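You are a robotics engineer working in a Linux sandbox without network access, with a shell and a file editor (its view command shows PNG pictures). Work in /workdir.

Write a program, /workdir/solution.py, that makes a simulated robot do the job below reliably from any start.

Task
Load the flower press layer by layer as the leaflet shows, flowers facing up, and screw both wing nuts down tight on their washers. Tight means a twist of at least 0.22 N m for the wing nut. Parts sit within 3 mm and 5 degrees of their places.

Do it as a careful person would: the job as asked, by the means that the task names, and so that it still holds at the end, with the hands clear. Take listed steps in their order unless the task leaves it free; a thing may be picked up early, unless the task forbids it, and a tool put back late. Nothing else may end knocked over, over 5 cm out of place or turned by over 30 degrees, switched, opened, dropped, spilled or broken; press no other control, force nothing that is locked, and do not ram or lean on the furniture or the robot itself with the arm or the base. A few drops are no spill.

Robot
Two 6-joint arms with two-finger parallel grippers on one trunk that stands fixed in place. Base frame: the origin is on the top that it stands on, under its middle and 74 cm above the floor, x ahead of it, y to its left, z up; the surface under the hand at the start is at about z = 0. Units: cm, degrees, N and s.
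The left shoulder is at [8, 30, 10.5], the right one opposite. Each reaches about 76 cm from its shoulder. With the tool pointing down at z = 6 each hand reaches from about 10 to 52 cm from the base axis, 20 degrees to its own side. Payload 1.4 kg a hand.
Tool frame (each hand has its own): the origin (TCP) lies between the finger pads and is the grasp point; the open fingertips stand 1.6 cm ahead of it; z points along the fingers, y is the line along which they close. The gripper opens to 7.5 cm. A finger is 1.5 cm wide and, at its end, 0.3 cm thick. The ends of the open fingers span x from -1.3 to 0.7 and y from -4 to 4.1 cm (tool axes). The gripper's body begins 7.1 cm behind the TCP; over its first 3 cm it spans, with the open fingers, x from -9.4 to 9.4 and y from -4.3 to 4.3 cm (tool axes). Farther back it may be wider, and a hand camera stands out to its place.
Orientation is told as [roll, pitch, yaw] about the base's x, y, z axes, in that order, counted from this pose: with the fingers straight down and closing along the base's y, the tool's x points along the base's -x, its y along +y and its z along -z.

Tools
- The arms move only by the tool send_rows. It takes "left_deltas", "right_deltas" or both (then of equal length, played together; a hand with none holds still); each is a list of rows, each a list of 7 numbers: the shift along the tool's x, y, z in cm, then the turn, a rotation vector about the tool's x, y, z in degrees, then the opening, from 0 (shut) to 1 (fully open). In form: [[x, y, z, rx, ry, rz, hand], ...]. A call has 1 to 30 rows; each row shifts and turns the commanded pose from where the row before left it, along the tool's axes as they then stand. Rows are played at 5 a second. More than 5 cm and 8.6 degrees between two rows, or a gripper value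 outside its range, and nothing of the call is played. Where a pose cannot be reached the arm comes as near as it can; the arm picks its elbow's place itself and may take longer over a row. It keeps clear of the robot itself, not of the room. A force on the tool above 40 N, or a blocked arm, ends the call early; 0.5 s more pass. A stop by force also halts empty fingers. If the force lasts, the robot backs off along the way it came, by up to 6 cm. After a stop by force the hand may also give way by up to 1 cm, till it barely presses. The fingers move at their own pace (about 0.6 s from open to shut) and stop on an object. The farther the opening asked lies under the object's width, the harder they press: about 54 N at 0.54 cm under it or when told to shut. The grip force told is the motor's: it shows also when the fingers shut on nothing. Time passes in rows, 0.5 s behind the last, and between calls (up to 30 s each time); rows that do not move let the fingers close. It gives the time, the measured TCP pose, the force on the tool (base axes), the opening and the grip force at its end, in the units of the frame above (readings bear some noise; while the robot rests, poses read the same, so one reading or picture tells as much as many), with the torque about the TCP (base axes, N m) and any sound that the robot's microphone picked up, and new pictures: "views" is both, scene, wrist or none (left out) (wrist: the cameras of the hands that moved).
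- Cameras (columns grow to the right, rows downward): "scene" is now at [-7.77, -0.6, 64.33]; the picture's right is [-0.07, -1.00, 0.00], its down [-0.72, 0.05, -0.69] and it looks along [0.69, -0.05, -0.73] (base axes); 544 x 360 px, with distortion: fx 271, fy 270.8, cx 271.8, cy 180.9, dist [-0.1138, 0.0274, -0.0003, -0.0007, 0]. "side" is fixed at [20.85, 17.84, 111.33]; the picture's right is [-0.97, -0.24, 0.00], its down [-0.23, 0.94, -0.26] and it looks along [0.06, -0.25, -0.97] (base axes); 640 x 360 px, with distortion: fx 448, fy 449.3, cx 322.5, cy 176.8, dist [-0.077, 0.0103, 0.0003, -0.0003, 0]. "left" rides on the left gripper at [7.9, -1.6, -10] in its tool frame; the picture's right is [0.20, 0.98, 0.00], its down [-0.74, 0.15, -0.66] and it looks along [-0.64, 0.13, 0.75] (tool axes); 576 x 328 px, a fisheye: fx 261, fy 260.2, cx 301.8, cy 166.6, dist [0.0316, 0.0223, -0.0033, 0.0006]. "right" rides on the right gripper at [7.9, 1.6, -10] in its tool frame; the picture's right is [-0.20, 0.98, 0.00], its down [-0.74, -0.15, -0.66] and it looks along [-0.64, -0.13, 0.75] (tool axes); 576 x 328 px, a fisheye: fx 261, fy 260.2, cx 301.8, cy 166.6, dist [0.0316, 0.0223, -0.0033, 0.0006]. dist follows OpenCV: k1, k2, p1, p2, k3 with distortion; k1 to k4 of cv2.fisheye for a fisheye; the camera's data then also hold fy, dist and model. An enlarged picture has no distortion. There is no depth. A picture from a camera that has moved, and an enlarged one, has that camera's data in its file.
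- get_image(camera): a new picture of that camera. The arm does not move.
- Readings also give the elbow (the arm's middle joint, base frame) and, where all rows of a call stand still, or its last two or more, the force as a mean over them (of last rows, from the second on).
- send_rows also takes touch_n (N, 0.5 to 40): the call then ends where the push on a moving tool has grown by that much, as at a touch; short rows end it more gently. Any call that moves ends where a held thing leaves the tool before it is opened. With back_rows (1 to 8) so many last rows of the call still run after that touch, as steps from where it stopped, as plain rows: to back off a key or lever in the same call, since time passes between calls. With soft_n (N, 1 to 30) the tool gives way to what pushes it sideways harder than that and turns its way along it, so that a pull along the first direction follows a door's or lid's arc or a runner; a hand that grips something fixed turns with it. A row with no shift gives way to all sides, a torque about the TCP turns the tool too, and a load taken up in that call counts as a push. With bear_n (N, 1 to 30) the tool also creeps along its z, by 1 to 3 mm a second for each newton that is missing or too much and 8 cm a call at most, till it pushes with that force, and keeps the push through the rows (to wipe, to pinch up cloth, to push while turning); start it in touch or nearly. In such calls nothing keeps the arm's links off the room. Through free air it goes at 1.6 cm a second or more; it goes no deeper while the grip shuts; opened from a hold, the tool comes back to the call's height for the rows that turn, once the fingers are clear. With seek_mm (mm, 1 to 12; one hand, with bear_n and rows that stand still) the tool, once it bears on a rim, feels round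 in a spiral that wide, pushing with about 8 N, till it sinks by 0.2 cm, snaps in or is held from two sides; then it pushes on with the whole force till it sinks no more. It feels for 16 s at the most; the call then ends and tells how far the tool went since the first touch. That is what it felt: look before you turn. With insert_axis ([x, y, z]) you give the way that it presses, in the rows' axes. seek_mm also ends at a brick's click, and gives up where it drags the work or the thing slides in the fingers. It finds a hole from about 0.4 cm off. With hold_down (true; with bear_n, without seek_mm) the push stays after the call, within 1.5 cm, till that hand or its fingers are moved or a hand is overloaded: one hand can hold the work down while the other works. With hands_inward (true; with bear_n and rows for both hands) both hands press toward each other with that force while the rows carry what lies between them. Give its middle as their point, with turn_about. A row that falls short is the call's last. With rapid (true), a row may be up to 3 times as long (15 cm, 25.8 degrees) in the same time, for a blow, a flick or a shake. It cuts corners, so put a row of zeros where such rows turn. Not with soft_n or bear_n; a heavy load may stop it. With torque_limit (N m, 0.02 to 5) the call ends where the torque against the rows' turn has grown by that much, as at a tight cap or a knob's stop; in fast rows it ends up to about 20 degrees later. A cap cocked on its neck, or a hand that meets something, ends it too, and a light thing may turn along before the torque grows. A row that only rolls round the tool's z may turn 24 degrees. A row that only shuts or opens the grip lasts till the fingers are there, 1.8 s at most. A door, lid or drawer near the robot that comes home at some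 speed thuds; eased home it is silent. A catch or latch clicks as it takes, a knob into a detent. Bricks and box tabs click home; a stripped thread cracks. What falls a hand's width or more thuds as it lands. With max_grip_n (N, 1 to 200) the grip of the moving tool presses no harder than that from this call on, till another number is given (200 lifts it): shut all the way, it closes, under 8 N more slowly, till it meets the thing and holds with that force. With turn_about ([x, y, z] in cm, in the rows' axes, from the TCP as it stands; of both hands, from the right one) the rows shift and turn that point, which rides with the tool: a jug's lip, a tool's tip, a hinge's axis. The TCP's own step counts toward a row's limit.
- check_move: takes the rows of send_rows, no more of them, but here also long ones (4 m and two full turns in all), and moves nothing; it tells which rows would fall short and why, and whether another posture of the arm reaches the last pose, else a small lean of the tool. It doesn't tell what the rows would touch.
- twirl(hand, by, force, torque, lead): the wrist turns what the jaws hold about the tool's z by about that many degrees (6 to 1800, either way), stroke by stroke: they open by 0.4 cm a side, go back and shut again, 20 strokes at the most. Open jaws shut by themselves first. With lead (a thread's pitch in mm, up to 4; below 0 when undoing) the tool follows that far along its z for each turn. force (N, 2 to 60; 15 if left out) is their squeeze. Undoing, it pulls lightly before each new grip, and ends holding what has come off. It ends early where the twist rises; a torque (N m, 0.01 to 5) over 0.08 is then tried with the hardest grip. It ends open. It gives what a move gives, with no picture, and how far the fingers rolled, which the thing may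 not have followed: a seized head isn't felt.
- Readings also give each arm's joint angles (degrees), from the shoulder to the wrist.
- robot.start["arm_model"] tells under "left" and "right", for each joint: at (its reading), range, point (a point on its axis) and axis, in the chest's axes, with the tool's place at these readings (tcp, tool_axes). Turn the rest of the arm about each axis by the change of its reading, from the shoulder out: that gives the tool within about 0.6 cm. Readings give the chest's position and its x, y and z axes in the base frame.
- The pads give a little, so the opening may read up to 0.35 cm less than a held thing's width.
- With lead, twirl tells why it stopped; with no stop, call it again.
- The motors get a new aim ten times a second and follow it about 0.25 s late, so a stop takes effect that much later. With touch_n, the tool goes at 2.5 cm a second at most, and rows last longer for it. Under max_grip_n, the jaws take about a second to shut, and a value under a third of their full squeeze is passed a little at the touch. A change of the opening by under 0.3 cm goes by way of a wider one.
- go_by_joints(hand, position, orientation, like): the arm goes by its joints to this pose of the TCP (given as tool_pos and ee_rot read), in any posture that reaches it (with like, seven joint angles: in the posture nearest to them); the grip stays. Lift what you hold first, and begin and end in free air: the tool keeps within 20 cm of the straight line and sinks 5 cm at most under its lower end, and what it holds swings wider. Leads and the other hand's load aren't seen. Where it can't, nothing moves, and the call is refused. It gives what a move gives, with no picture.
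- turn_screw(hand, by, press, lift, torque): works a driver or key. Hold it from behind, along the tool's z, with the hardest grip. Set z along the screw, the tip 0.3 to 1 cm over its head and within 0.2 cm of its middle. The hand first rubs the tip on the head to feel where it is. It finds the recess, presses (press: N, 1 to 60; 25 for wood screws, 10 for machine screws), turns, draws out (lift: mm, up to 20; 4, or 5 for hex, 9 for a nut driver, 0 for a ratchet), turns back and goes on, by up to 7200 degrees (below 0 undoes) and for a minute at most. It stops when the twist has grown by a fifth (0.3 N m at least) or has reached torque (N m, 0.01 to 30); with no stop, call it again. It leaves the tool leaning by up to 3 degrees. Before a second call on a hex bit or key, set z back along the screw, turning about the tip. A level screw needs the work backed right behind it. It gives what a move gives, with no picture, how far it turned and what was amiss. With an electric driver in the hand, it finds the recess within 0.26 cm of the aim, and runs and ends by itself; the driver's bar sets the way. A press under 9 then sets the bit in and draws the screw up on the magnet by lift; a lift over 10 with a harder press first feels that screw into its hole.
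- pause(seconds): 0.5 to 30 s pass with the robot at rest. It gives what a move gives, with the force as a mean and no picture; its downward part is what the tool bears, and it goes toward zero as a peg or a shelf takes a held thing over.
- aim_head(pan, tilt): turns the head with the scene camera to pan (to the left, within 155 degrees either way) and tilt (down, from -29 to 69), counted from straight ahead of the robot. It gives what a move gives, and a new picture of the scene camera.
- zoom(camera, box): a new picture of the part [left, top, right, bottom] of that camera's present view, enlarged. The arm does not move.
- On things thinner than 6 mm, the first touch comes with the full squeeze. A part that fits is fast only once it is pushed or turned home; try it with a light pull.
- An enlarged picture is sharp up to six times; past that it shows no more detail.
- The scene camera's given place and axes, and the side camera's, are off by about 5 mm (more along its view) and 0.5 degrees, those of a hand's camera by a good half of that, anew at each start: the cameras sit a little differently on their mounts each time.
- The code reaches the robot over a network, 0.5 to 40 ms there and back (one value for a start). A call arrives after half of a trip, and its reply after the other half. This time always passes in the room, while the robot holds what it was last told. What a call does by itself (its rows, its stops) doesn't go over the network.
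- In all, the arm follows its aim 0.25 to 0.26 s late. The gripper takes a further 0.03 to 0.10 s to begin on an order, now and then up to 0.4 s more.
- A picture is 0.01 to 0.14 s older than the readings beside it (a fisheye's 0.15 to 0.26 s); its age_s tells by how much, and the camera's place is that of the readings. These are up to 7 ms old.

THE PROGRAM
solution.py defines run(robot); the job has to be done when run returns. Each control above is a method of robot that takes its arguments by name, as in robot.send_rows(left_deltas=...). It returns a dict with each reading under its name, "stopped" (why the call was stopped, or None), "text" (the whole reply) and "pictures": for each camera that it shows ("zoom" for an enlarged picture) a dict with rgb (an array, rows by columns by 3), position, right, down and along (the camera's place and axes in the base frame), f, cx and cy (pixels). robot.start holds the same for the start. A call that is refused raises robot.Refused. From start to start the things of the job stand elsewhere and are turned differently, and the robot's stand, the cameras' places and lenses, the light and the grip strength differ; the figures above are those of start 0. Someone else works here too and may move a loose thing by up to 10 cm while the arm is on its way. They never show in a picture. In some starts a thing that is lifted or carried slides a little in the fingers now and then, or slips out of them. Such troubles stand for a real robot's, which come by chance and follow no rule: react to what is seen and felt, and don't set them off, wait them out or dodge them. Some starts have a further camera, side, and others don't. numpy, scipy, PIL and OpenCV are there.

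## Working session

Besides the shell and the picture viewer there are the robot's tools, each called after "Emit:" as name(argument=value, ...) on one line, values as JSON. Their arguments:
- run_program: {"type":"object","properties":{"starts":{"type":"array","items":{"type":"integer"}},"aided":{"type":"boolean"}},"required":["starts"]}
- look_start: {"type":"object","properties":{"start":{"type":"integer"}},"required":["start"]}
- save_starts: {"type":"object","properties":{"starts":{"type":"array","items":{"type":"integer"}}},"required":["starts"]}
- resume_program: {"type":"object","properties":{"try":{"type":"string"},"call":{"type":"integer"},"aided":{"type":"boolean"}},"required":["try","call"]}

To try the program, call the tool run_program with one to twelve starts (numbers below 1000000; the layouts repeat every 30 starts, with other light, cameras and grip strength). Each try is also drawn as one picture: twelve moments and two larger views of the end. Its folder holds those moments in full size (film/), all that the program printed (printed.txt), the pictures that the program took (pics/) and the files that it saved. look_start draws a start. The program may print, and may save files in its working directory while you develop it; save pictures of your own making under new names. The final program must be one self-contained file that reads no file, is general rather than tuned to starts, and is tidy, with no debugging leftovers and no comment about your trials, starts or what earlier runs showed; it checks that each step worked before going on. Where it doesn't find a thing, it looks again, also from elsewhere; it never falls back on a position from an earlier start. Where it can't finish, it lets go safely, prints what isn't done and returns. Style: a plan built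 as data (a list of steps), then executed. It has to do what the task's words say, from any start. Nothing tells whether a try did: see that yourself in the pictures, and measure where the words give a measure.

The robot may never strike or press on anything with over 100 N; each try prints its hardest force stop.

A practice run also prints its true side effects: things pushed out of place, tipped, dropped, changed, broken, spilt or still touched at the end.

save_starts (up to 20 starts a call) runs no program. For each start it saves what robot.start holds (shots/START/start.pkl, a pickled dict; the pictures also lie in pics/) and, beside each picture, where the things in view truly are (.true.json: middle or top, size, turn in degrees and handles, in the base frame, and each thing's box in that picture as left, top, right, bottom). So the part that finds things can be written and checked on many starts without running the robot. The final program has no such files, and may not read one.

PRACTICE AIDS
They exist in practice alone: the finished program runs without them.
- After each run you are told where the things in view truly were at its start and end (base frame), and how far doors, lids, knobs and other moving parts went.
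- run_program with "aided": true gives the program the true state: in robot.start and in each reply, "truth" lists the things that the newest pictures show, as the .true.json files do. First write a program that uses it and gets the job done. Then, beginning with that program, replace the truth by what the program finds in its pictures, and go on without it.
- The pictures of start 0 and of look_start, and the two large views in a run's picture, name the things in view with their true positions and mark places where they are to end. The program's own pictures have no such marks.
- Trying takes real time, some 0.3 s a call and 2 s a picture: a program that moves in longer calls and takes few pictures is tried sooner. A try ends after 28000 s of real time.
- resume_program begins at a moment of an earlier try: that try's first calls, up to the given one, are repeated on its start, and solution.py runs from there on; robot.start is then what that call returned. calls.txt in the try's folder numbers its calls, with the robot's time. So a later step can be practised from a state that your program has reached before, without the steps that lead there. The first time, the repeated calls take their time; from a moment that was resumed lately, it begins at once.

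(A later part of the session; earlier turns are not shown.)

```bash
cd /workdir; cat src/a_base.py src/b_shapes.py
```

```text
"""Loads the flower press as its leaflet shows and screws both wing nuts tight.

Lengths are in cm and angles in degrees. The working frame is the drawing board's: its origin is
on the table under the press, its y axis runs along the press. Poses are 4 x 4 matrices.
"""
import collections
import functools
import heapq
import itertools

import cv2
import numpy as np
from scipy import ndimage, optimize, spatial

X, Y, Z = np.eye(3)
DOWN = np.diag([-1.0, 1.0, -1.0])


class Trouble(Exception):
    """A step did not work out."""


# ---------------------------------------------------------------- poses

def turn(vector):
    return cv2.Rodrigues(np.radians(np.asarray(vector, float)))[0]


def turn_of(matrix):
    sine = (matrix - matrix.T)[[2, 0, 1], [1, 2, 0]] / 2
    cosine = (np.trace(matrix) - 1) / 2
    if cosine < -0.9:
        return np.degrees(cv2.Rodrigues(np.ascontiguousarray(matrix))[0].ravel())
    size = np.linalg.norm(sine) + 1e-15
    return np.degrees(sine / size * np.arctan2(size, cosine))


def squared(matrix):
    u, _, v = np.linalg.svd(np.asarray(matrix, float))
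    return u @ v


def pose(place=(0, 0, 0), axes=np.eye(3)):
    result = np.eye(4)
    result[:3, :3], result[:3, 3] = axes, place
    return result


def inverse(p):
    return pose(-p[:3, :3].T @ p[:3, 3], p[:3, :3].T)


def carry(p, points):
    return np.asarray(points, float) @ p[:3, :3].T + p[:3, 3]


def nudged(p, step):
    """The pose shifted by step[:3] and turned about its own origin by step[3:]."""
    return pose(p[:3, 3] + step[:3], turn(step[3:6]) @ p[:3, :3])


def shifted(p, shift):
    return pose(p[:3, 3] + shift, p[:3, :3])


def step_to(target, start):
    return np.r_[target[:3, 3] - start[:3, 3], turn_of(target[:3, :3] @ start[:3, :3].T)]


def heading(vector):
    return np.degrees(np.arctan2(vector[1], vector[0]))


def slope(p):
    """The angle between the pose's z axis and the vertical."""
    return np.degrees(np.arccos(np.clip(p[2, 2], -1, 1)))


def wrapped(angle, period=360):
    return (angle + period / 2) % period - period / 2


def length(vector):
    return np.linalg.norm(vector, axis=-1)


def unit(vector):
    return vector / (length(vector)[..., None] + 1e-12)


def grid(*spans):
    """All combinations of values, each span given as (reach, step) or as 0."""
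    values = [np.arange(-round(s[0] / s[1]), round(s[0] / s[1]) + 1) * s[1] if s else [0.0] for s in spans]
    return np.array(list(itertools.product(*values)))


class Frame:
    """A pose relative to a parent frame, or to the board."""

    def __init__(self, local, parent=None):
        self.local, self.parent = local, parent

    @property
    def world(self):
        return self.local if self.parent is None else self.parent.world @ self.local

    @property
    def place(self):
        return self.world[:3, 3]

    def attach(self, parent):
        self.local = self.world if parent is None else inverse(parent.world) @ self.world
        self.parent = parent


# ---------------------------------------------------------------- shapes of the things

def line(start, end, spacing=0.3, trim=0.12):
    """Points along an edge, and the step from each to the next."""
    start, end = np.array(start, float), np.array(end, float)
    span = length(end - start)
    count = max(1, int(span / spacing))
    margin = min(0.5, max(trim / span, 0.5 / count))
    return start + np.linspace(margin, 1 - margin, count)[:, None] * (end - start), np.tile((end - start) / count, (count, 1))


def ring(middle, radius, count=20):
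    angle = np.arange(count) * 2 * np.pi / count
    out = np.c_[np.cos(angle), np.sin(angle), 0 * angle]
    return middle + radius * out, np.cross(Z, out) * radius * 2 * np.pi / count


def joined(pieces):
    return tuple(np.concatenate(column) for column in zip(*pieces))


def box(one, other):
    return np.array(list(itertools.product(*zip(one, other))), float)


def post(x, y, radius, foot, top, sides=16):
    return np.vstack([ring(np.array([x, y, z]), radius, sides)[0] for z in (foot, top)])


class Shape:
    """Convex solids, each given by its corners, and the level rims (x, y, z, radius) of holes."""

    def __init__(self, solids, rims=(), spacing=0.3):
        self.solids, self.corners = solids, np.vstack(solids)
        self.rims = [ring(np.array(rim[:3]), rim[3], 20) for rim in rims]
        planes, edges = [], []
        for solid in solids:
            hull = spatial.ConvexHull(solid)
            planes.append(np.unique(hull.equations.round(6), axis=0))
            for i, j in np.argwhere(hull.neighbors > np.arange(len(hull.neighbors))[:, None]):
                faces = hull.equations[[i, hull.neighbors[i, j]]]
                cosine = faces[0, :3] @ faces[1, :3]
                if cosine < 0.9999:
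                    ends = solid[np.delete(hull.simplices[i], j)]
                    points, steps = line(*ends, min(spacing, max(0.12, length(ends[1] - ends[0]) / 20)), 0.4 * spacing)
                    edges.append((points, steps, np.tile(faces, (len(points), 1, 1)), np.full(len(points), cosine < 0.5)))
        self.points, self.steps, self.faces, self.sharp = joined(edges)
        self.planes, self.firsts = np.vstack(planes), np.cumsum([0] + [len(p) for p in planes[:-1]])
        self.middle = (self.corners.min(0) + self.corners.max(0)) / 2
        self.radius = length(self.corners - self.middle).max()

    def outline(self, eye):
        facing = (self.faces @ np.r_[eye, 1] > 0).sum(1)
        shown = (facing == 1) | ((facing == 2) & self.sharp)
        return joined([(self.points[shown], self.steps[shown])] + self.rims)

    def cast(self, points, ends):
        """At what share of its way to an end each line from a point last leaves a solid; 0 if it meets none."""
        here = points @ self.planes[:, :3].T + self.planes[:, 3] + 0.02
        rise = (ends - points) @ self.planes[:, :3].T + 1e-9
        enter = np.maximum.reduceat(np.where(rise < 0, -here / rise, 0), self.firsts, 1)
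        leave = np.minimum.reduceat(np.where(rise > 0, -here / rise, 1), self.firsts, 1)
        return np.where(leave > np.maximum(enter, 0), leave, 0).max(1)

    def hides(self, points, eye):
        hidden = length(np.cross(unit(points - eye), self.middle - eye)) < self.radius
        if hidden.any():
            hidden[hidden] = self.cast(points[hidden], eye) > 0
        return hidden

    def clearance(self, points):
        """About how far each point lies outside the solids."""
        return np.maximum.reduceat(points @ self.planes[:, :3].T + self.planes[:, 3], self.firsts, 1).min(1)


class Thing(Frame):
    def __init__(self, kind, shape, local, parent=None):
        super().__init__(local, parent)
        self.kind, self.shape = kind, shape

    @property
    def middle(self):
        return carry(self.world, self.shape.middle)


def heights(points, things):
    """The height of the highest surface at each point's x and y."""
    feet, tops = points * [1, 1, 0], np.zeros(len(points))
    for thing in things:
        into = inverse(thing.world)
        tops = np.maximum(tops, 20 * thing.shape.cast(carry(into, feet), carry(into, feet + 20 * Z)))
    return np.where(tops > 0, tops + 0.02, 0)


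BOARD_TOP, RAIL_TOP, BASE_TOP, BOLT_TOP, PEG_TOP = 1.8, 2.6, 3.8, 8.5, 2.7
BOARD_BOX = np.array([[-19.49, -37.93, 0], [13.4, 37.93, BOARD_TOP]])
HALF_WIDTH, HALF_LENGTH, BOLT_Y = 2.6, 8.8, 7.3
WASHER_RADIUS, BOSS_RADIUS, BOSS_HEIGHT, WING_SPAN = 1.095, 0.75, 1.01, 4.0
WING = [(0.6, 0.2), (1.205, 0.42), (1.99, 1.305), (1.95, 1.84), (1.855, 2.045), (1.665, 2.155), (1.195, 2.125),
        (1.065, 2.01), (0.61, 1.015)]
WING_TIPS, WING_GRIP, PITCH = np.array([[0, -1.97, 1.57], [0, 1.97, 1.57]]), 0.87, 0.1
BOSS_SIDES, BOSS_ENDS = np.array([[-BOSS_RADIUS, 0, 0.65], [BOSS_RADIUS, 0, 0.65]]), np.array([[0, 0, 0], [0, 0, 1.6]])
THICKNESS = {"card": 0.4, "yellow sheet": 0.4, "blue sheet": 0.4, "blotter": 0.4, "plate": 1.2, "washer": 0.3}


def board_shape():
    slab = box(*BOARD_BOX)
    slab[::2, :2] -= 0.17 * np.sign(slab[::2, :2])
    solids = [slab]
    for s in (-1, 1):
        solids += [post(-11, 9 * s, 0.27, BOARD_TOP, PEG_TOP - 0.07), post(-11, 3 * s, 0.55, BOARD_TOP, PEG_TOP)]
        solids += [box((2.68 * s, -7.48, BOARD_TOP), (3.48 * s, 7.48, 2.7)),
                   box((-1.56, 8.88 * s, BOARD_TOP), (1.56, 9.68 * s, 2.7))]
        solids += [box((-18.3, y - 0.38, BOARD_TOP), (12.4 if s > 0 else 4.1, y + 0.38, RAIL_TOP)) for y in (20.3 * s, 30.7 * s)]
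    return Shape(solids)


def press_shape():
    return Shape([box((-HALF_WIDTH, -HALF_LENGTH, BOARD_TOP), (HALF_WIDTH, HALF_LENGTH, BASE_TOP))])


def bolts_shape():
    return Shape([np.vstack([post(0, y, 0.285, BASE_TOP, BOLT_TOP - 0.2), post(0, y, 0.18, BASE_TOP, BOLT_TOP)])
                  for y in (-BOLT_Y, BOLT_Y)], (), 0.15)


@functools.cache
def part_shape(kind):
    """A part's origin is the middle of its underside; a nut's wings stand along its y axis."""
    if kind == "nut":
        wings = [np.array([(x, s * y, z) for y, z in WING for x in (-0.16, 0.16)]) for s in (-1, 1)]
        return Shape([post(0, 0, BOSS_RADIUS, 0, BOSS_HEIGHT, 32)] + wings, [(0, 0, z, 0.33) for z in (0, BOSS_HEIGHT)], 0.12)
    top = THICKNESS[kind]
    if kind == "washer":
        return Shape([post(0, 0, WASHER_RADIUS, 0, top, 40)], [(0, 0, top, 0.35)], 0.12)
    return Shape([box((-HALF_WIDTH, -HALF_LENGTH, 0), (HALF_WIDTH, HALF_LENGTH, top))],
                 [(0, y, top, 0.4) for y in (-BOLT_Y, BOLT_Y)])


class Fingers:
    """The silhouette of the fingers in the tool's axes, as the hand's camera sees it."""
    TIP = 1.55

    def __init__(self, gap):
        self.gap = gap

    def outline(self, eye):
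        pieces = []
        for s in (-1, 1):
            tip, knee, root, front, back, heel = self.placed(s, [
                (0.62, 0.26, 1.48), (0.68, 0.71, -1.29), (0.69, 2.3, -5.1),
                (0.62, 0, 1.48), (-0.7, 0, 1.48), (-4.36, 0.13, -3)])
            pieces += [line(tip, knee, 0.15, 0.3), line(knee, root, 0.2, 0.4), line(tip, front, 0.08, 0.09),
                       line(front, back, 0.2, 0.25), line(back, heel, 0.25, 0.5)]
        return joined(pieces)

    def placed(self, side, points):
        return (np.array(points, float) + [0, self.gap / 2, 0]) * [1, side, 1]

    def hulls(self):
        levels = [(self.TIP, -0.7, 0.28), (-1.3, -3.0, 0.72), (-5.8, -6.6, 2.65), (-7.1, -7.6, 2.7)]
        slices = [box((back, 0, z), (0.7, thick, z))[::2] for z, back, thick in levels]
        body = [box((-9.4, y, -10), (1.0, y + 3.5, -6.9)) for y in (-7, -3.5, 0, 3.5)]
        return [self.placed(s, np.vstack(pair)) for s in (-1, 1) for pair in zip(slices, slices[1:])] + body


@functools.cache
def hand_shape(gap=None):
    """The hand with its camera; given no gap, without the fingers."""
    return Shape(Fingers(gap or 0).hulls()[4 * (gap is None):] + [box((0, -3.5, -15), (9.6, 3.5, -8))])


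def gap_between(one, other):
    """About how far two things are from touching."""
    into = inverse(other.world) @ one.world
    least = 3.0
    for points, shape in ((carry(into, one.shape.points), other.shape), (carry(inverse(into), other.shape.points), one.shape)):
        points = points[np.all((points > shape.corners.min(0) - least) & (points < shape.corners.max(0) + least), 1)]
        least = min(least, shape.clearance(points).min(initial=least))
    return least
```

```bash
cd /workdir; cat src/d_kin.py
```

```text
# ---------------------------------------------------------------- arms

JOINTS = [0, 1, 3, 4, 5, 6]


def read_pose(reply, side):
    roll, pitch, yaw = reply[side + "_ee_rot"]
    return pose(reply[side + "_tool_pos"], turn(Z * yaw) @ turn(Y * pitch) @ turn(X * roll) @ DOWN)


class Chain:
    """The arm's kinematics in the robot's base frame."""

    def __init__(self, model, chest):
        self.home, self.limits = np.array(model["at"])[JOINTS], np.array(model["range"])[JOINTS]
        self.points, self.axes = np.array(model["point"])[JOINTS] + chest, unit(np.array(model["axis"])[JOINTS])
        self.tool = pose(np.array(model["tcp"]) + chest, squared(np.array(model["tool_axes"]).T))

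    def links(self, angles):
        """The tool's pose, and a point on each joint's axis with that axis."""
        rotation, shift, points, axes = np.eye(3), np.zeros(3), [], []
        for axis, point, angle in zip(self.axes, self.points, angles - self.home):
            points.append(rotation @ point + shift)
            axes.append(rotation @ axis)
            rotation = rotation @ turn(axis * angle)
            shift = points[-1] - rotation @ point
        return pose(shift, rotation) @ self.tool, np.array(points), np.array(axes)

    def forward(self, angles):
        return self.links(angles)[0]

    def jacobian(self, angles):
        tool, points, axes = self.links(angles)
        return tool, np.vstack([np.radians(np.cross(axes, tool[:3, 3] - points)).T, axes.T])

    def solve(self, target, angles):
        """Joint angles near the given ones that reach the pose, limits aside; None if there are none."""
        for _ in range(30):
            tool, jacobian = self.jacobian(angles)
            miss = step_to(target, tool)
            if np.abs(miss).max() < 1e-3:
                return angles
            step = np.linalg.solve(jacobian.T @ jacobian + 1e-4 * np.eye(6), jacobian.T @ miss)
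            angles = angles + step * min(1, 25 / np.abs(step).max())
        return None

    def guess(self, target):
        """A posture with the elbow up that faces the pose and is rolled like it."""
        wrist = carry(target, [-4.5, 0, -16]) - self.points[0]
        angles = np.array([heading(wrist) * np.sign(self.axes[0, 2]), 25, 85, 65, 90, 0])
        tool, _, axes = self.links(angles)
        angles[5] = wrapped(heading(target[:3, 1]) - heading(tool[:3, 1])) * np.sign(axes[5, 2])
        return angles

    def room(self, angles):
        """The least distance of a joint from its limit."""
        return np.minimum(angles - self.limits[:, 0], self.limits[:, 1] - angles).min()


class Calibration:
    """Learns from the hand camera's fixes how far the true joint angles lie from those read."""
    PLAY = np.array([0.25, 0.03, 0.03, 0.06, 0.12, 0.1])

    def __init__(self):
        self.angles, self.ways, self.errors, self.gains = (np.zeros((0, 6)) for _ in range(4))

    def likeness(self, angles, way):
        apart = ((angles - self.angles) * [1, 1, 1, 1, 1, 0.4]) ** 2
        smooth = 9 + 0.5 * np.exp(-apart.sum(1) / 5000) + 0.03 * np.exp(-apart.sum(1) / 300)
        return smooth[:, None] + (0.5 * self.PLAY) ** 2 * way * self.ways

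    def add(self, angles, way, true_angles):
        self.angles, self.ways = np.vstack([self.angles, angles]), np.vstack([self.ways, way])
        self.errors = np.vstack([self.errors, true_angles - angles + self.PLAY * way])
        likeness = np.array([self.likeness(a, w) for a, w in zip(self.angles, self.ways)])
        noise = 0.01 * np.eye(len(self.angles))
        self.gains = np.array([np.linalg.solve(likeness[..., j] + noise, self.errors[:, j]) for j in range(6)]).T

    def offset(self, angles, way):
        return (self.likeness(angles, way) * self.gains).sum(0) - self.PLAY * way


class Arm:
    """Moves one hand through poses on the board, making up for its joints' friction and play."""
    LAG = np.array([[-0.5, -1.6, -0.7, -1.0, -0.75, -0.65], [0.45, 1.05, 0.55, 0.7, 0.6, 0.6]])
    RUN_UP = np.array([0.8, 0.7, 0.7, 0.7, 1.2, 1.2])
    MARGIN = 2.5

    def __init__(self, robot, side, base):
        self.robot, self.side, self.base = robot, side, base
        self.sign = 1 if side == "left" else -1
        self.chain = Chain(robot.start["arm_model"][side], np.array(robot.start["chest position"]))
        self.calibration = Calibration()
        self.lag, self.way, self.slip = self.LAG.copy(), np.zeros(6), np.zeros(6)
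        self.tool = Frame(pose())
        mount = inverse(read_pose(robot.start, side)) @ camera_pose(robot.start["pictures"][side])
        self.camera = Frame(mount, self.tool)
        self.first_view = View(robot.start["pictures"][side], self.camera)
        self.opening, self.in_step = 1.0, False
        self.take(robot.start)
        self.aim, self.commanded = self.angles, read_pose(robot.start, side)

    def take(self, reply):
        self.reply, self.gap = reply, reply[self.side + "_finger_gap"]
        rounded = np.array(reply[self.side + "_joint angles"])[JOINTS]
        angles = self.chain.solve(read_pose(reply, self.side), rounded)
        self.angles = rounded if angles is None else angles
        self.tool.local = self.base.world @ self.chain.forward(self.true_angles())

    @property
    def shoulder(self):
        return carry(self.base.world, self.chain.points[0])

    def bearing(self, point):
        return heading(point - self.shoulder)

    def true_angles(self):
        return self.angles + self.calibration.offset(self.angles, self.way) + self.slip

    def fix(self, seen, learn):
        """Takes the tool's pose as the camera has measured it."""
        angles = self.chain.solve(inverse(self.base.world) @ seen, self.true_angles())
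        if angles is not None:
            if learn:
                self.calibration.add(self.angles, self.way, angles)
            self.slip = angles - self.angles - self.calibration.offset(self.angles, self.way)
        self.tool.local = seen

    def angles_for(self, target):
        """True joint angles for a pose of the tool with the elbow up, limits aside; None if there are none."""
        target = inverse(self.base.world) @ target
        angles = self.chain.solve(target, self.chain.guess(target))
        return None if angles is None else np.r_[angles[:5], wrapped(angles[5])]

    def room_at(self, target):
        """How many degrees the joints have to spare at this pose; negative if it is out of reach."""
        angles = self.angles_for(target)
        if angles is None:
            return -99.0
        return min(self.chain.room(angles - self.calibration.offset(angles, 0)), angles[2] - 25) - self.MARGIN

    def nearest_angles(self, target, near=None):
        """Angles that bring the tool to the pose's place, leaning it where a joint is at its limit."""
        if near is None and (near := self.angles_for(target)) is None:
            near = self.true_angles()
        target = inverse(self.base.world) @ target
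        limits = self.chain.limits + self.calibration.offset(near, 0)[:, None] + [self.MARGIN, -self.MARGIN]
        limits[2, 0] = 15
        angles = np.clip(near, *limits.T)
        weight = np.diag([1, 1, 1, 0.02, 0.02, 0.004]) @ np.kron(np.eye(2), target[:3, :3].T)
        for _ in range(15):
            tool, jacobian = self.chain.jacobian(angles)
            step = optimize.lsq_linear(weight @ jacobian, weight @ step_to(target, tool),
                                       np.clip(limits.T - angles, -10, 10), method="bvls").x
            angles = angles + step
            if np.abs(step).max() < 1e-3:
                break
        if length(self.chain.forward(angles)[:3, 3] - target[:3, 3]) > 1:
            raise Trouble(f"the {self.side} arm cannot reach far enough")
        return angles

    def path(self, targets, pace):
        """True joint angles along straight lines through the poses, about `pace` cm apart."""
        path, start, angles = [], self.tool.local, self.true_angles()
        for target in targets:
            first, last = angles, self.nearest_angles(target)
            shift = target[:3, 3] - start[:3, 3]
            swing = max(np.abs(last - first)[[0, 5]].max(), length(step_to(target, start)[3:]))
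            count = int(np.ceil(max(length(shift) / pace, swing / min(7, 5 * pace), 1e-6)))
            shares = np.arange(1, count + 1) / count
            if count > 2:
                shares = np.r_[0.4 / count, shares[:-1], 1 - 0.3 / count, 1]
            for share in shares:
                axes = (self.base.world @ self.chain.forward(first + (last - first) * share))[:3, :3]
                angles = self.nearest_angles(pose(start[:3, 3] + shift * share, axes), angles)
                path.append(angles)
            start = target
        return path

    def move(self, *targets, pace=2.0, **options):
        return self.follow(self.path(targets, pace), **options)

    def follow(self, path, free=True, wait=4, **options):
        """Plays true joint angles. In free air, the friction that shows at the end is remembered."""
        far, aims = self.true_angles(), []
        way, start_way = self.way.copy(), self.way.copy()
        moved = np.zeros(6, bool)
        self.slip = self.slip * np.exp(-length(path[-1] - far) ** 2 / 600)
        for angles in path:
            back = ((angles - far) * way <= 0) & (np.abs(angles - far) > 0.08)
            way = np.where(back, np.sign(angles - far), way)
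            ahead = (angles - far) * way > 0
            far, moved = np.where(ahead, angles, far), moved | ahead
            wanted = far - self.slip - self.calibration.offset(far - self.calibration.offset(far, way), way)
            lag = np.where(way > 0, self.lag[1], np.where(way < 0, self.lag[0], 0))
            aims.append(np.clip(wanted + lag * np.where(way == start_way, 1, 0.9), *(self.chain.limits.T + [[0.3], [-0.3]])))
        self.way = way
        reply = self.send(aims + aims[-1:] * wait, **options)
        if free and np.abs(self.aim - self.angles).max() > 3.5:
            self.lose_step()
        elif free and not reply["stopped"]:
            for j in np.nonzero(moved)[0]:
                row = int(way[j] > 0)
                mean = (self.lag[row, j] + self.aim[j] - self.angles[j]) / 2
                self.lag[row, j] = np.clip(mean, self.LAG[row, j] - 0.8, self.LAG[row, j] + 0.8)
        return reply

    def send(self, aims, **options):
        rows = []
        for aim in aims:
            whole = inverse(self.commanded) @ self.chain.forward(aim)
            count = int(np.ceil(max(length(whole[:3, 3]) / 4.5, length(turn_of(whole[:3, :3])) / 8.2, 1e-6)))
            for i in range(1, count + 1):
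                reached = self.chain.forward(self.aim + (aim - self.aim) * i / count)
                row = inverse(self.commanded) @ reached
                rows.append([*map(float, row[:3, 3]), *map(float, turn_of(row[:3, :3])), self.opening])
                self.commanded = reached
            self.aim = aim
        for first in range(0, len(rows), 30):
            self.take(self.robot.send_rows(**{self.side + "_deltas": rows[first:first + 30]}, **options))
            if self.reply["stopped"] or "would meet" in self.reply["text"]:
                self.lose_step()
                break
        return self.reply

    def lose_step(self):
        """After a stop the command is only known to lie near the reading."""
        self.aim, self.commanded, self.in_step = self.angles, self.chain.forward(self.angles), False

    def regain_step(self):
        """Makes the commanded pose known again. To be called in free air."""
        if self.in_step:
            return
        aim = np.clip(self.angles, *(self.chain.limits.T + [[0.5], [-0.5]]))
        target = self.chain.forward(aim)
        axes = target[:3, :3] @ DOWN
        angles = np.degrees([np.arctan2(axes[2, 1], axes[2, 2]), -np.arcsin(axes[2, 0]), np.arctan2(axes[1, 0], axes[0, 0])])
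        try:
            self.take(self.robot.go_by_joints(hand=self.side, position=target[:3, 3].tolist(), orientation=angles.tolist(),
                                              like=np.insert(aim, 2, 0).tolist()))
        except self.robot.Refused:
            return
        self.aim, self.commanded, self.in_step = aim, target, True

    def may_go(self, targets, margin):
        """Asks the robot whether its own body is in the way through the poses, or within some degrees of the last."""
        try:
            path = self.path(targets, 6)
        except Trouble:
            return False
        path = [path[round(i)] for i in np.linspace(0, len(path) - 1, min(len(path), 18))]
        path += list(path[-1] + margin * np.vstack([np.eye(6), -np.eye(6)]))
        poses = [self.commanded] + [self.chain.forward(a - self.calibration.offset(a, 0)) for a in path]
        rows = [[*map(float, step[:3, 3]), *map(float, turn_of(step[:3, :3])), self.opening]
                for step in (inverse(a) @ b for a, b in zip(poses, poses[1:]))]
        return "would meet" not in self.robot.check_move(**{self.side + "_deltas": rows})["text"]

    def approach(self, target, within):
        """Comes down on a pose until the readings put the tool there. Joints stick in short moves, so each takes a run-up."""
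        for _ in range(5):
            goal = self.nearest_angles(target)
            rise = self.nearest_angles(shifted(target, Z), goal) - goal
            back = 1.5 * rise + np.where(rise < -0.05, -1, 1) * self.RUN_UP
            self.follow([goal + back * share for share in (1, 1, 1, 0.5, 0)])
            miss = step_to(self.base.world @ self.chain.forward(goal), self.tool.local)
            if length(miss * [1, 1, 0.3, 0.05, 0.05, 0.1]) < within or not self.in_step:
                return
        if length(miss[:2]) > 0.35:
            self.lose_step()

    def ease(self):
        """Takes the twist off the last joint."""
        self.send([np.r_[self.aim[:5], self.angles[5]]] * 3)

    def grip(self, gap, force=None):
        """Opens or shuts the fingers to a gap in cm."""
        self.opening = float(np.clip(gap / 7.5, 0, 1))
        self.send([self.aim] * 3, **({} if force is None else {"max_grip_n": force}))

    def view(self, picture=None):
        """A new picture of the hand's camera, with the hand itself masked."""
        view = View(picture or self.robot.get_image(camera=self.side)["pictures"][self.side], self.camera)
        for hull in Fingers(self.gap).hulls():
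            view.hide(hull, self.tool, max(2, int(view.focal[0] / 130)))
        return view

    def close_view(self, point, half):
        """An enlarged picture of the hand's camera around a point."""
        edges = np.clip(self.first_view.pixels(point), half, self.first_view.size - half) + [[-half], [half]]
        return self.view(self.robot.zoom(camera=self.side, box=edges.ravel().astype(int).tolist())["pictures"]["zoom"])

    def hulls(self):
        """Convex lumps, as points on the board, that together enclose the arm."""
        _, joints, _ = self.chain.links(self.true_angles())
        joints = list(carry(self.base.world, joints[[0, 1, 2, 3]])) + [carry(self.tool.local, [-4.5, 0, z]) for z in (-18, -11)]
        ball = 4.6 * unit(grid((1, 1), (1, 1), (1, 1)))
        lumps = [np.vstack([a + ball, b + ball]) for a, b in zip(joints, joints[1:])]
        return lumps + [carry(self.tool.local, hull) for hull in hand_shape(round(self.gap, 1)).solids]

    def find_mount(self):
        """Measures where the camera sits on the hand from how it sees the open fingers."""
        view, fingers = self.first_view, Thing("fingers", Fingers(self.gap), pose(), self.tool)
        expected = {self.camera: self.camera.local}
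        search([view], [fingers], self.camera, grid((0.9, 0.1), (0.7, 0.1), 0, 0, 0, 0))
        return fit([view], [fingers], {self.camera: [0.3] * 3 + [0.2] * 3}, reaches=(6, 5, 4, 3, 2, 2), expected=expected)[fingers][0]
```

```bash
cd /workdir; cat src/e_find.py; cat dev/hooks.py dev/full.py; cat show.sh
```

```text
# ---------------------------------------------------------------- finding things by their colour

TONES = {"board": (0, 0, 0), "table": (-0.08, -0.09, 0.17), "press": (-0.01, 0.12, -0.16), "card": (-0.34, 0.17, -0.24),
         "yellow sheet": (0.26, -0.1, -0.16), "blue sheet": (0.08, -0.25, 0.31), "blotter": (0.25, -0.1, 0.17),
         "plate": (-0.61, 0.21, -0.06), "washer": (0.1, -0.08, 0.16)}


class TopView:
    """The views' tones as seen from straight above, if everything lay at the height of `middle`."""

    def __init__(self, views, middle, half, scale):
        xs, ys = (np.arange(-h, h, 1 / scale) for h in half)
        self.points, self.scale = middle + np.stack(np.meshgrid(xs, ys, 0, indexing="ij"), -1)[:, :, 0], scale
        self.tones, self.seen_by = np.zeros(self.points.shape), np.full(self.points.shape[:2], -1)
        for index, view in enumerate(views):
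            at = view.pixels(self.points)
            new = view.shows(at) & (self.seen_by < 0)
            self.tones[new], self.seen_by[new] = view.tones(view.sample(at))[new], index

    def likeness(self, kind, rivals):
        odds = {name: np.exp(-0.5 * length((self.tones - TONES[name]) / [0.15, 0.06, 0.07]) ** 2) for name in {kind, *rivals}}
        return np.where(self.seen_by < 0, 0.25, odds[kind] / (sum(odds.values()) + 0.002))

    def match(self, likeness, outside, reach, yaws):
        """The score and pose at which a figure best covers the likeness, with a rim that does not.

        outside(x, y) tells how far outside the figure a point lies.
        """
        steps = np.arange(-int(reach * self.scale), int(reach * self.scale) + 1) / self.scale
        x, y = np.meshgrid(steps, steps, indexing="ij")
        best = (-1, None)
        for yaw in yaws:
            c, s = np.cos(np.radians(yaw)), np.sin(np.radians(yaw))
            distance = outside(c * x + s * y, c * y - s * x)
            inside, rim = distance < 0, (distance > 0) & (distance < 0.5 + 0.07 * reach)
            scores = cv2.filter2D(likeness.astype(np.float32), -1, inside / inside.sum() - 0.7 * rim / rim.sum(),
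                                  borderType=cv2.BORDER_CONSTANT)
            at = np.unravel_index(scores.argmax(), scores.shape)
            if scores[at] > best[0]:
                best = (scores[at], pose(self.points[at], turn(Z * yaw)))
        return best

    def covered(self, where, outside):
        local = carry(inverse(where), self.points)
        return outside(local[..., 0], local[..., 1]) < 0.5


def outside_strip(x, y):
    return np.maximum(np.abs(x) - HALF_WIDTH, np.abs(y) - HALF_LENGTH)


def outside_washer(x, y):
    return np.hypot(x, y) - WASHER_RADIUS


def outside_board(x, y):
    low, high = BOARD_BOX
    return np.maximum.reduce([low[0] - x, x - high[0], low[1] - y, y - high[1]])


def underside(part):
    """Points of a part that may bear on what it lies on."""
    if part.kind == "nut":
        return part.shape.points[::3]
    spots = grid((HALF_WIDTH, 0.25), (HALF_LENGTH, 0.25), 0)
    return spots[(outside_washer if part.kind == "washer" else outside_strip)(spots[:, 0], spots[:, 1]) < 0]


def afloat(part, shift, supports):
    """How high a part, if shifted, is above what is under it; a bolt through a hole does not count."""
    points = carry(part.world, underside(part)) + shift
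    return np.sort(points[:, 2] - heights(points, supports))[0 if part.kind == "nut" else 10]


def come_to_rest(part, eye, supports):
    """Slides a part along the line of sight until it lies on something."""
    ray = (part.middle - eye) / (part.middle - eye)[2]
    for z in np.arange(min(9.0, eye[2] - 4), -1.5, -0.3):
        rise = z - part.place[2]
        if (gap := afloat(part, ray * rise, supports)) < 0.15:
            part.local = shifted(part.local, ray * (rise - gap))
            return


def pin_down(views, part, others, spreads, enough=0.72):
    """Fits a part to the views, searching around its pose if need be. Returns the share of its outline on edges."""
    start, fine = part.local, (5, 4, 3, 2, 2)
    quality = fit(views, [part], {part: spreads}, others, fine)[part][0]
    if quality < enough:
        first, part.local = part.local, start
        blur = max(view.focal[0] / length(view.frame.place - part.place) for view in views) * 0.05 + 1
        strip = part.shape.radius > 5
        shifts = grid((0.6, 0.15), (1.8, 0.15), (0.9, 0.15), 0, 0, 0) if strip else grid(*[(0.8, 0.1)] * 3, 0, 0, 0)
        turns = grid(0, 0, 0, (14, 1), (8, 2), (4, 1)) if strip else grid(0, 0, 0, (24, 4), (24, 4), 0)
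        for size in (1, 0.5):
            for steps in (shifts, turns):
                search(views, [part], part, size * steps @ np.kron(np.eye(2), part.local[:3, :3].T), others, blur)
        second = fit(views, [part], {part: [0.4] * 3 + [5] * 3}, others, (8, 6) + fine)[part][0]
        if second > quality + 0.08:
            return second
        part.local = first
    return quality


def find_flat_parts(views, kind, count, supports, area):
    """Up to so many strips or washers."""
    washer = kind == "washer"
    top = TopView(views, *area, 7 if washer else 3)
    likeness = top.likeness(kind, [name for name in TONES if name != "washer"])
    outside, reach, yaws = (outside_washer, 2, [0]) if washer else (outside_strip, 10.5, np.arange(-90, 90, 5))
    found = []
    for _ in range(count + 3):
        score, where = top.match(likeness, outside, reach, yaws)
        if score < 0.2 or len(found) == count:
            break
        covered = top.covered(where, outside)
        likeness[covered] = 0
        part = Thing(kind, part_shape(kind), where)
        eye = views[top.seen_by[covered].max()].frame.place
        part.local = shifted(where, -Z * THICKNESS[kind])
        come_to_rest(part, eye, supports)
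        search(views, [part], part, grid((0.5, 0.1), (0.5, 0.1), 0, 0, 0, 0 if washer else (3, 1)), supports + [part], 1)
        if pin_down(views, part, supports + [part], [0.3, 0.3, 0, 0, 0, 2]) > 0.5:
            come_to_rest(part, eye, supports)
            found.append(part)
    return found


def is_brass(tones):
    green, red, blue = np.moveaxis(tones, -1, 0)
    return (blue < np.minimum(-0.45, -2.2 * red)) & (red > -0.15) & (green > -2)


def find_nuts(views, count, supports, area):
    """Rough places of up to so many nuts."""
    top = TopView(views, *area, 6)
    patches = is_brass(top.tones)
    labels, number = ndimage.label(ndimage.binary_dilation(patches, iterations=3))
    sizes = ndimage.sum(patches, labels, np.arange(1, number + 1)) / top.scale ** 2
    found = []
    for index in [i for i in np.argsort(-sizes) if 0.3 < sizes[i] < 16][:count]:
        patch = patches & (labels == index + 1)
        nut = Thing("nut", part_shape("nut"), pose(top.points[patch].mean(0) - Z))
        come_to_rest(nut, views[top.seen_by[patch].max()].frame.place, supports)
        found.append(nut)
    return found


class Silhouette:
    """The brass in a view around a point, to compare poses of a nut with."""
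    SIZE = 96

    def __init__(self, view, point):
        self.view, self.into = view, inverse(view.frame.world)
        self.scale = self.SIZE / 8 * length(point - view.frame.place) / view.focal[0]
        self.corner = view.pixels(point) - self.SIZE / 2 / self.scale
        at = self.corner + np.stack(np.meshgrid(*[np.arange(self.SIZE)] * 2), -1) / self.scale
        self.shown = view.shows(at)
        self.brass = is_brass(view.tones(view.sample(at, cv2.GaussianBlur(view.image, (0, 0), 0.8)))) & self.shown
        labels, number = ndimage.label(ndimage.binary_dilation(self.brass, iterations=4))
        self.brass &= labels == np.bincount(labels[self.brass], minlength=1).argmax()

    def drawn(self, where):
        image = np.zeros((self.SIZE, self.SIZE), np.uint8)
        for solid in part_shape("nut").solids:
            at = (self.view.project(carry(self.into @ where, solid)) - self.corner) * self.scale
            cv2.fillConvexPoly(image, cv2.convexHull((at * 8).astype(np.int32)), 1, shift=3)
        return (image > 0) & self.shown

    def centred(self, where):
        """The pose, shifted so that its picture is centred on the brass and about as large."""
        drawn = self.drawn(where)
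        if not drawn.any() or not self.brass.any():
            return where
        down, right = (np.argwhere(self.brass).mean(0) - np.argwhere(drawn).mean(0)) * 8 / self.SIZE
        where = shifted(where, self.into[:3, :3].T @ [right, down, 0])
        ray = carry(where, part_shape("nut").middle) - self.view.frame.place
        model, seen = (cv2.contourArea(cv2.convexHull(np.argwhere(mask).astype(np.int32))) + 1 for mask in (drawn, self.brass))
        return shifted(where, unit(ray) * np.clip(length(ray) * (np.sqrt(0.92 * model / seen) - 1), -2.5, 2.5))


def match_nut(views, nut, others, any_way):
    """Finds a nut's pose from its silhouettes and then its edges. Returns the overlap and the share on edges."""
    shapes = [Silhouette(view, nut.middle) for view in views]

    def overlap(where):
        pairs = [(shape.drawn(where), shape.brass) for shape in shapes]
        return sum((a & b).sum() for a, b in pairs) / (sum((a | b).sum() for a, b in pairs) + 1)

    def about_middle(axes):
        return pose(nut.middle - axes @ nut.shape.middle, axes)

    def climbed(where):
        score = overlap(where)
        for size in (1, 1, 1, 0.5, 0.5, 0.25):
            for step in np.vstack([np.eye(6), -np.eye(6)]) * ([0.2] * 3 + [7] * 3) * size:
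                trial = nudged(where @ pose(nut.shape.middle), step) @ pose(-nut.shape.middle)
                if (better := overlap(trial)) > score:
                    score, where = better, trial
        return where

    guesses = [nut.world] + ([] if nut.parent else [shapes[0].centred(nut.world)])
    if any_way:
        turns = [turn(Z * yaw) for yaw in range(0, 180, 15)]
        turns += [turn(Z * yaw) @ turn(Y * tilt) @ turn(Z * spin) for tilt in (35, 65, 90, 116, 150, 180)
                  for yaw in range(0, 360, 20) for spin in (0, -35, 35, 90)]
        guesses += [shapes[0].centred(about_middle(axes)) for axes in turns]
    results, parent = [], nut.parent
    for where in sorted(guesses, key=overlap, reverse=True)[:6]:
        nut.local, nut.parent = climbed(where), None
        quality = fit(views, [nut], {nut: [0.3] * 3 + [6] * 3}, others, (10, 8, 6, 4, 3, 2))[nut][0]
        results.append((overlap(nut.local), quality, nut.local))
    score, quality, nut.local = max(results, key=lambda result: result[0] + result[1])
    nut.attach(parent)
    return score, quality

# ======== development only
import pickle,time,os,sys,traceback
np.set_printoptions(precision=2,suppress=True,linewidth=220)
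class Rob:
    def __init__(s,r,n=0): s.r,s.n,s.start,s.Refused,s.truth=r,n,r.start,r.Refused,None
    def __getattr__(s,name):
        f=getattr(s.r,name)
        def call(**k):
            s.n+=1; o=f(**k)
            if o.get('truth'): s.truth=o['truth']
            if name in('get_image','zoom'): PICS.append(o['pictures'])
            if o.get('stopped'): say('STOPPED',name,o['stopped'])
            for l in o['text'].split('\n'):
                if name!='check_move' and ('out of reach' in l or 'sound' in l or 'heard' in l): say('TEXT',l[:200])
            return o
        return call
ROB=None; PICS=[]; NEW=[]; T0=time.time()
_print=print; LOG=open('log.txt','w')
def say(*a): _print(f'[{ROB.n}]',*[round(float(x),2) if isinstance(x,(float,np.floating)) else x for x in a],flush=True,file=LOG)
def print(*a): _print(*a,flush=True); say('PRINT',*a)
_vi=View.__init__
def _init(s,*a): _vi(s,*a); NEW.append(s)
View.__init__=_init
def _overlay(v,things):
    im=v.image.astype(np.uint8).copy(); cs,_=cv2.findContours(v.mask,cv2.RETR_LIST,cv2.CHAIN_APPROX_SIMPLE); cv2.drawContours(im,cs,-1,(0,255,255),1)
    for t in traces_of([v],things,things):
        t.snap(2); good=(np.abs(t.misses())<1.2)&(t.trust>0)
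        for u,g in zip(t.at,good): cv2.circle(im,(int(u[0]*16),int(u[1]*16)),9,(0,200,0) if g else (255,0,0),-1,cv2.LINE_AA,4)
    return im
def dump(w,tag):
    ims=[_overlay(v,w.things) for v in NEW[-4:]]; NEW.clear()
    if ims:
        h=max(i.shape[0] for i in ims); cv2.imwrite(f'o{ROB.n:04d}_{tag}.jpg',np.hstack([np.pad(i,((0,h-i.shape[0]),(0,0),(0,0))) for i in ims])[...,::-1])
NM={'press card':'card','yellow flower sheet':'yellow sheet','blue flower sheet':'blue sheet','white blotter':'blotter','press plate':'plate','press washer':'washer','wing nut':'nut'}
def terr(w,p):
    if not ROB.truth or getattr(w,'c',None) is None: return ''
    e=[p.middle+w.c-t['centre'] for t in ROB.truth if NM.get(t['name'])==p.kind]
    return min(e,key=length) if e else ''
def wrap(cls,name,after):
    f=getattr(cls,name)
    def g(s,*a,**k):
        pre=a[0].tool.local if a and isinstance(a[0],Arm) else None
        r=f(s,*a,**k); after(s,r,pre,*a); return r
    setattr(cls,name,g)
Q=[]
for _n in ('overall','pin_down','match_nut'):
    def _mk(f,n):
        def g(*a,**k): r=f(*a,**k); Q.append(n[0]+str(np.round(r,2))); return r
        return g
    globals()[_n]=_mk(globals()[_n],_n)
def qs(): s=' '.join(Q); Q.clear(); return s
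def _look(s,r,pre,arm,part,*a):
    say('look',arm.side[0],part.kind,r,qs(),'tool',step_to(arm.tool.local,pre),'part',part.place,'tilt',slope(part.world),'bolt',np.array(s.off_bolts(part)) if a and a[0] else '','err',terr(s,part),'press',step_to(s.bolts.local,pose())[[0,1,5]] if a and a[0] else ''); dump(s,part.kind[:4])
wrap(Workplace,'look_at',_look)
wrap(Workplace,'find_parts',lambda s,r,pre,*a:(say('found',qs(),*[f'{p.kind[:4]}{p.place}{slope(p.world):.0f}' for p in s.loose]),dump(s,'find')))
wrap(Handling,'calibrate',lambda s,r,pre,arm:Q and (say('calib',qs(),arm.calibration.errors[-1]),dump(s,'cal')))
wrap(Arm,'grip',lambda s,r,pre,*a:say('grip',a,s.gap,s.reply[s.side+'_gripper_force']))
def _d(a,tool): return f"{a.side[0]} {tool[:3,3]} lean {180-slope(tool):.0f} j{a.angles_for(tool).round()}"
wrap(Handling,'best_grasp',lambda s,r,pre,part,o,so: (so is None or apart(so.tool,r.tool)>0.6) and say('grasp',_d(r.arm,r.tool),'w',r.width,'gap',r.gap,'askew',askew(part,r.tool),'t',round(time.time()-T0)))
wrap(Job,'plan_rest',lambda s,r,pre,arm,nut,t: say('rest',r[:3,3],slope(r),_d(arm,r@inverse(nut.local))))
wrap(Arm,'may_go',lambda s,r,pre,t,m: r or say('barred',_d(s,t[-1])))
class _P(pickle.Pickler):
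    def persistent_id(s,o):
        if isinstance(o,Rob): return 'rob'
        if isinstance(o,type) and globals().get(o.__name__) is o and o.__module__==Frame.__module__: return o.__name__
class _U(pickle.Unpickler):
    def persistent_load(s,i): return ROB if i=='rob' else globals()[i]
def save(job,i):
    for a in job.arms: a.first_view.maps={}; a.reply={k:v for k,v in a.reply.items() if k!='pictures'}
    job.head_whole.maps={}
    _P(open(f'cp{ROB.n}.pkl','wb')).dump((job,i)); say('CHECKPOINT',i,'t',time.time()-T0)
def load(robot,run,n):
    global ROB
    ROB=Rob(robot,n); job,i=_U(open(f'/workdir/runs/{run}/cp{n}.pkl','rb')).load()
    for p in job.loose+job.fitted: p.shape=part_shape(p.kind)
    job.board.shape=board_shape(); job.press.shape=press_shape()
    if not hasattr(job,'bolts'):
        job.press.local=pose(); job.bolts=Thing('bolts',bolts_shape(),pose()); job.fixtures=[job.board,job.press,job.bolts]
    return job,i
def begin(robot):
    global ROB
    ROB=Rob(robot); job=Job(ROB,make_plan()); T=robot.start.get('truth')
    job.c=np.array([t for t in T if t['name']=='press base'][0]['centre'])*[1,1,0] if T else None
    return job
import io
class _L(_P):
    def persistent_id(s,o):
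        if isinstance(o,np.ndarray) and o.size>100000: return 'big'
        return _P.persistent_id(s,o)
_la=Workplace.look_at
def _rec(s,arm,part,*a):
    f=io.BytesIO(); _L(f).dump((s,arm,part,a)); PICS.clear(); r=_la(s,arm,part,*a)
    if ROB.truth and getattr(s,'c',None) is not None:
        pics=[{k:{**v,'rgb':cv2.imencode('.jpg',v['rgb'],[cv2.IMWRITE_JPEG_QUALITY,97])[1]} for k,v in p.items()} for p in PICS]
        pickle.dump((f.getvalue(),pics,ROB.truth),open(f'look{ROB.n:04d}.pkl','wb'))
    return r
Workplace.look_at=_rec
_att=Job.attempt
def _attempt(s,step):
    save(s,len(s.remaining)); say('STEP',step.action,step.kind,'clock',s.arms[0].reply.get('clock'),s.arms[1].reply.get('clock')); _att(s,step)
Job.attempt=_attempt
_mv=Arm.move
def _move(s,*a,**k):
    r=_mv(s,*a,**k)
    if k.get('free')==False: say('  mv',s.side[0],s.tool.place,round(heading(s.tool.local[:3,1])-90),'F',np.array(r[s.side+'_ft_force']),'T',r[s.side+'_torque'][2],'gap',s.gap)
    return r
Arm.move=_move
def run(robot):
    if RESUME:
        job,_=load(robot,*RESUME); Job.prepare=lambda s:None
    else: job=begin(robot)
    try:
        job.execute(); print('DONE',ROB.n,round(time.time()-T0))
    except (Trouble, robot.Refused) as trouble:
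        print(f"Stopped: {trouble}. Not done:", len(job.remaining))
    except Exception: print(traceback.format_exc())
    finally:
        job.stand_clear()
#!/bin/bash
d=$(ls -d /workdir/runs/$1 /workdir/runs/$1* 2>/dev/null | sort | head -1); f=$d/log.txt; [ -f $f ] || f=$d/printed.txt; sed -E 's/ +/ /g; s/look //; s/True //; s/\[ /[/g; s/\b0\././g' $f | cut -c1-${2:-190}
```

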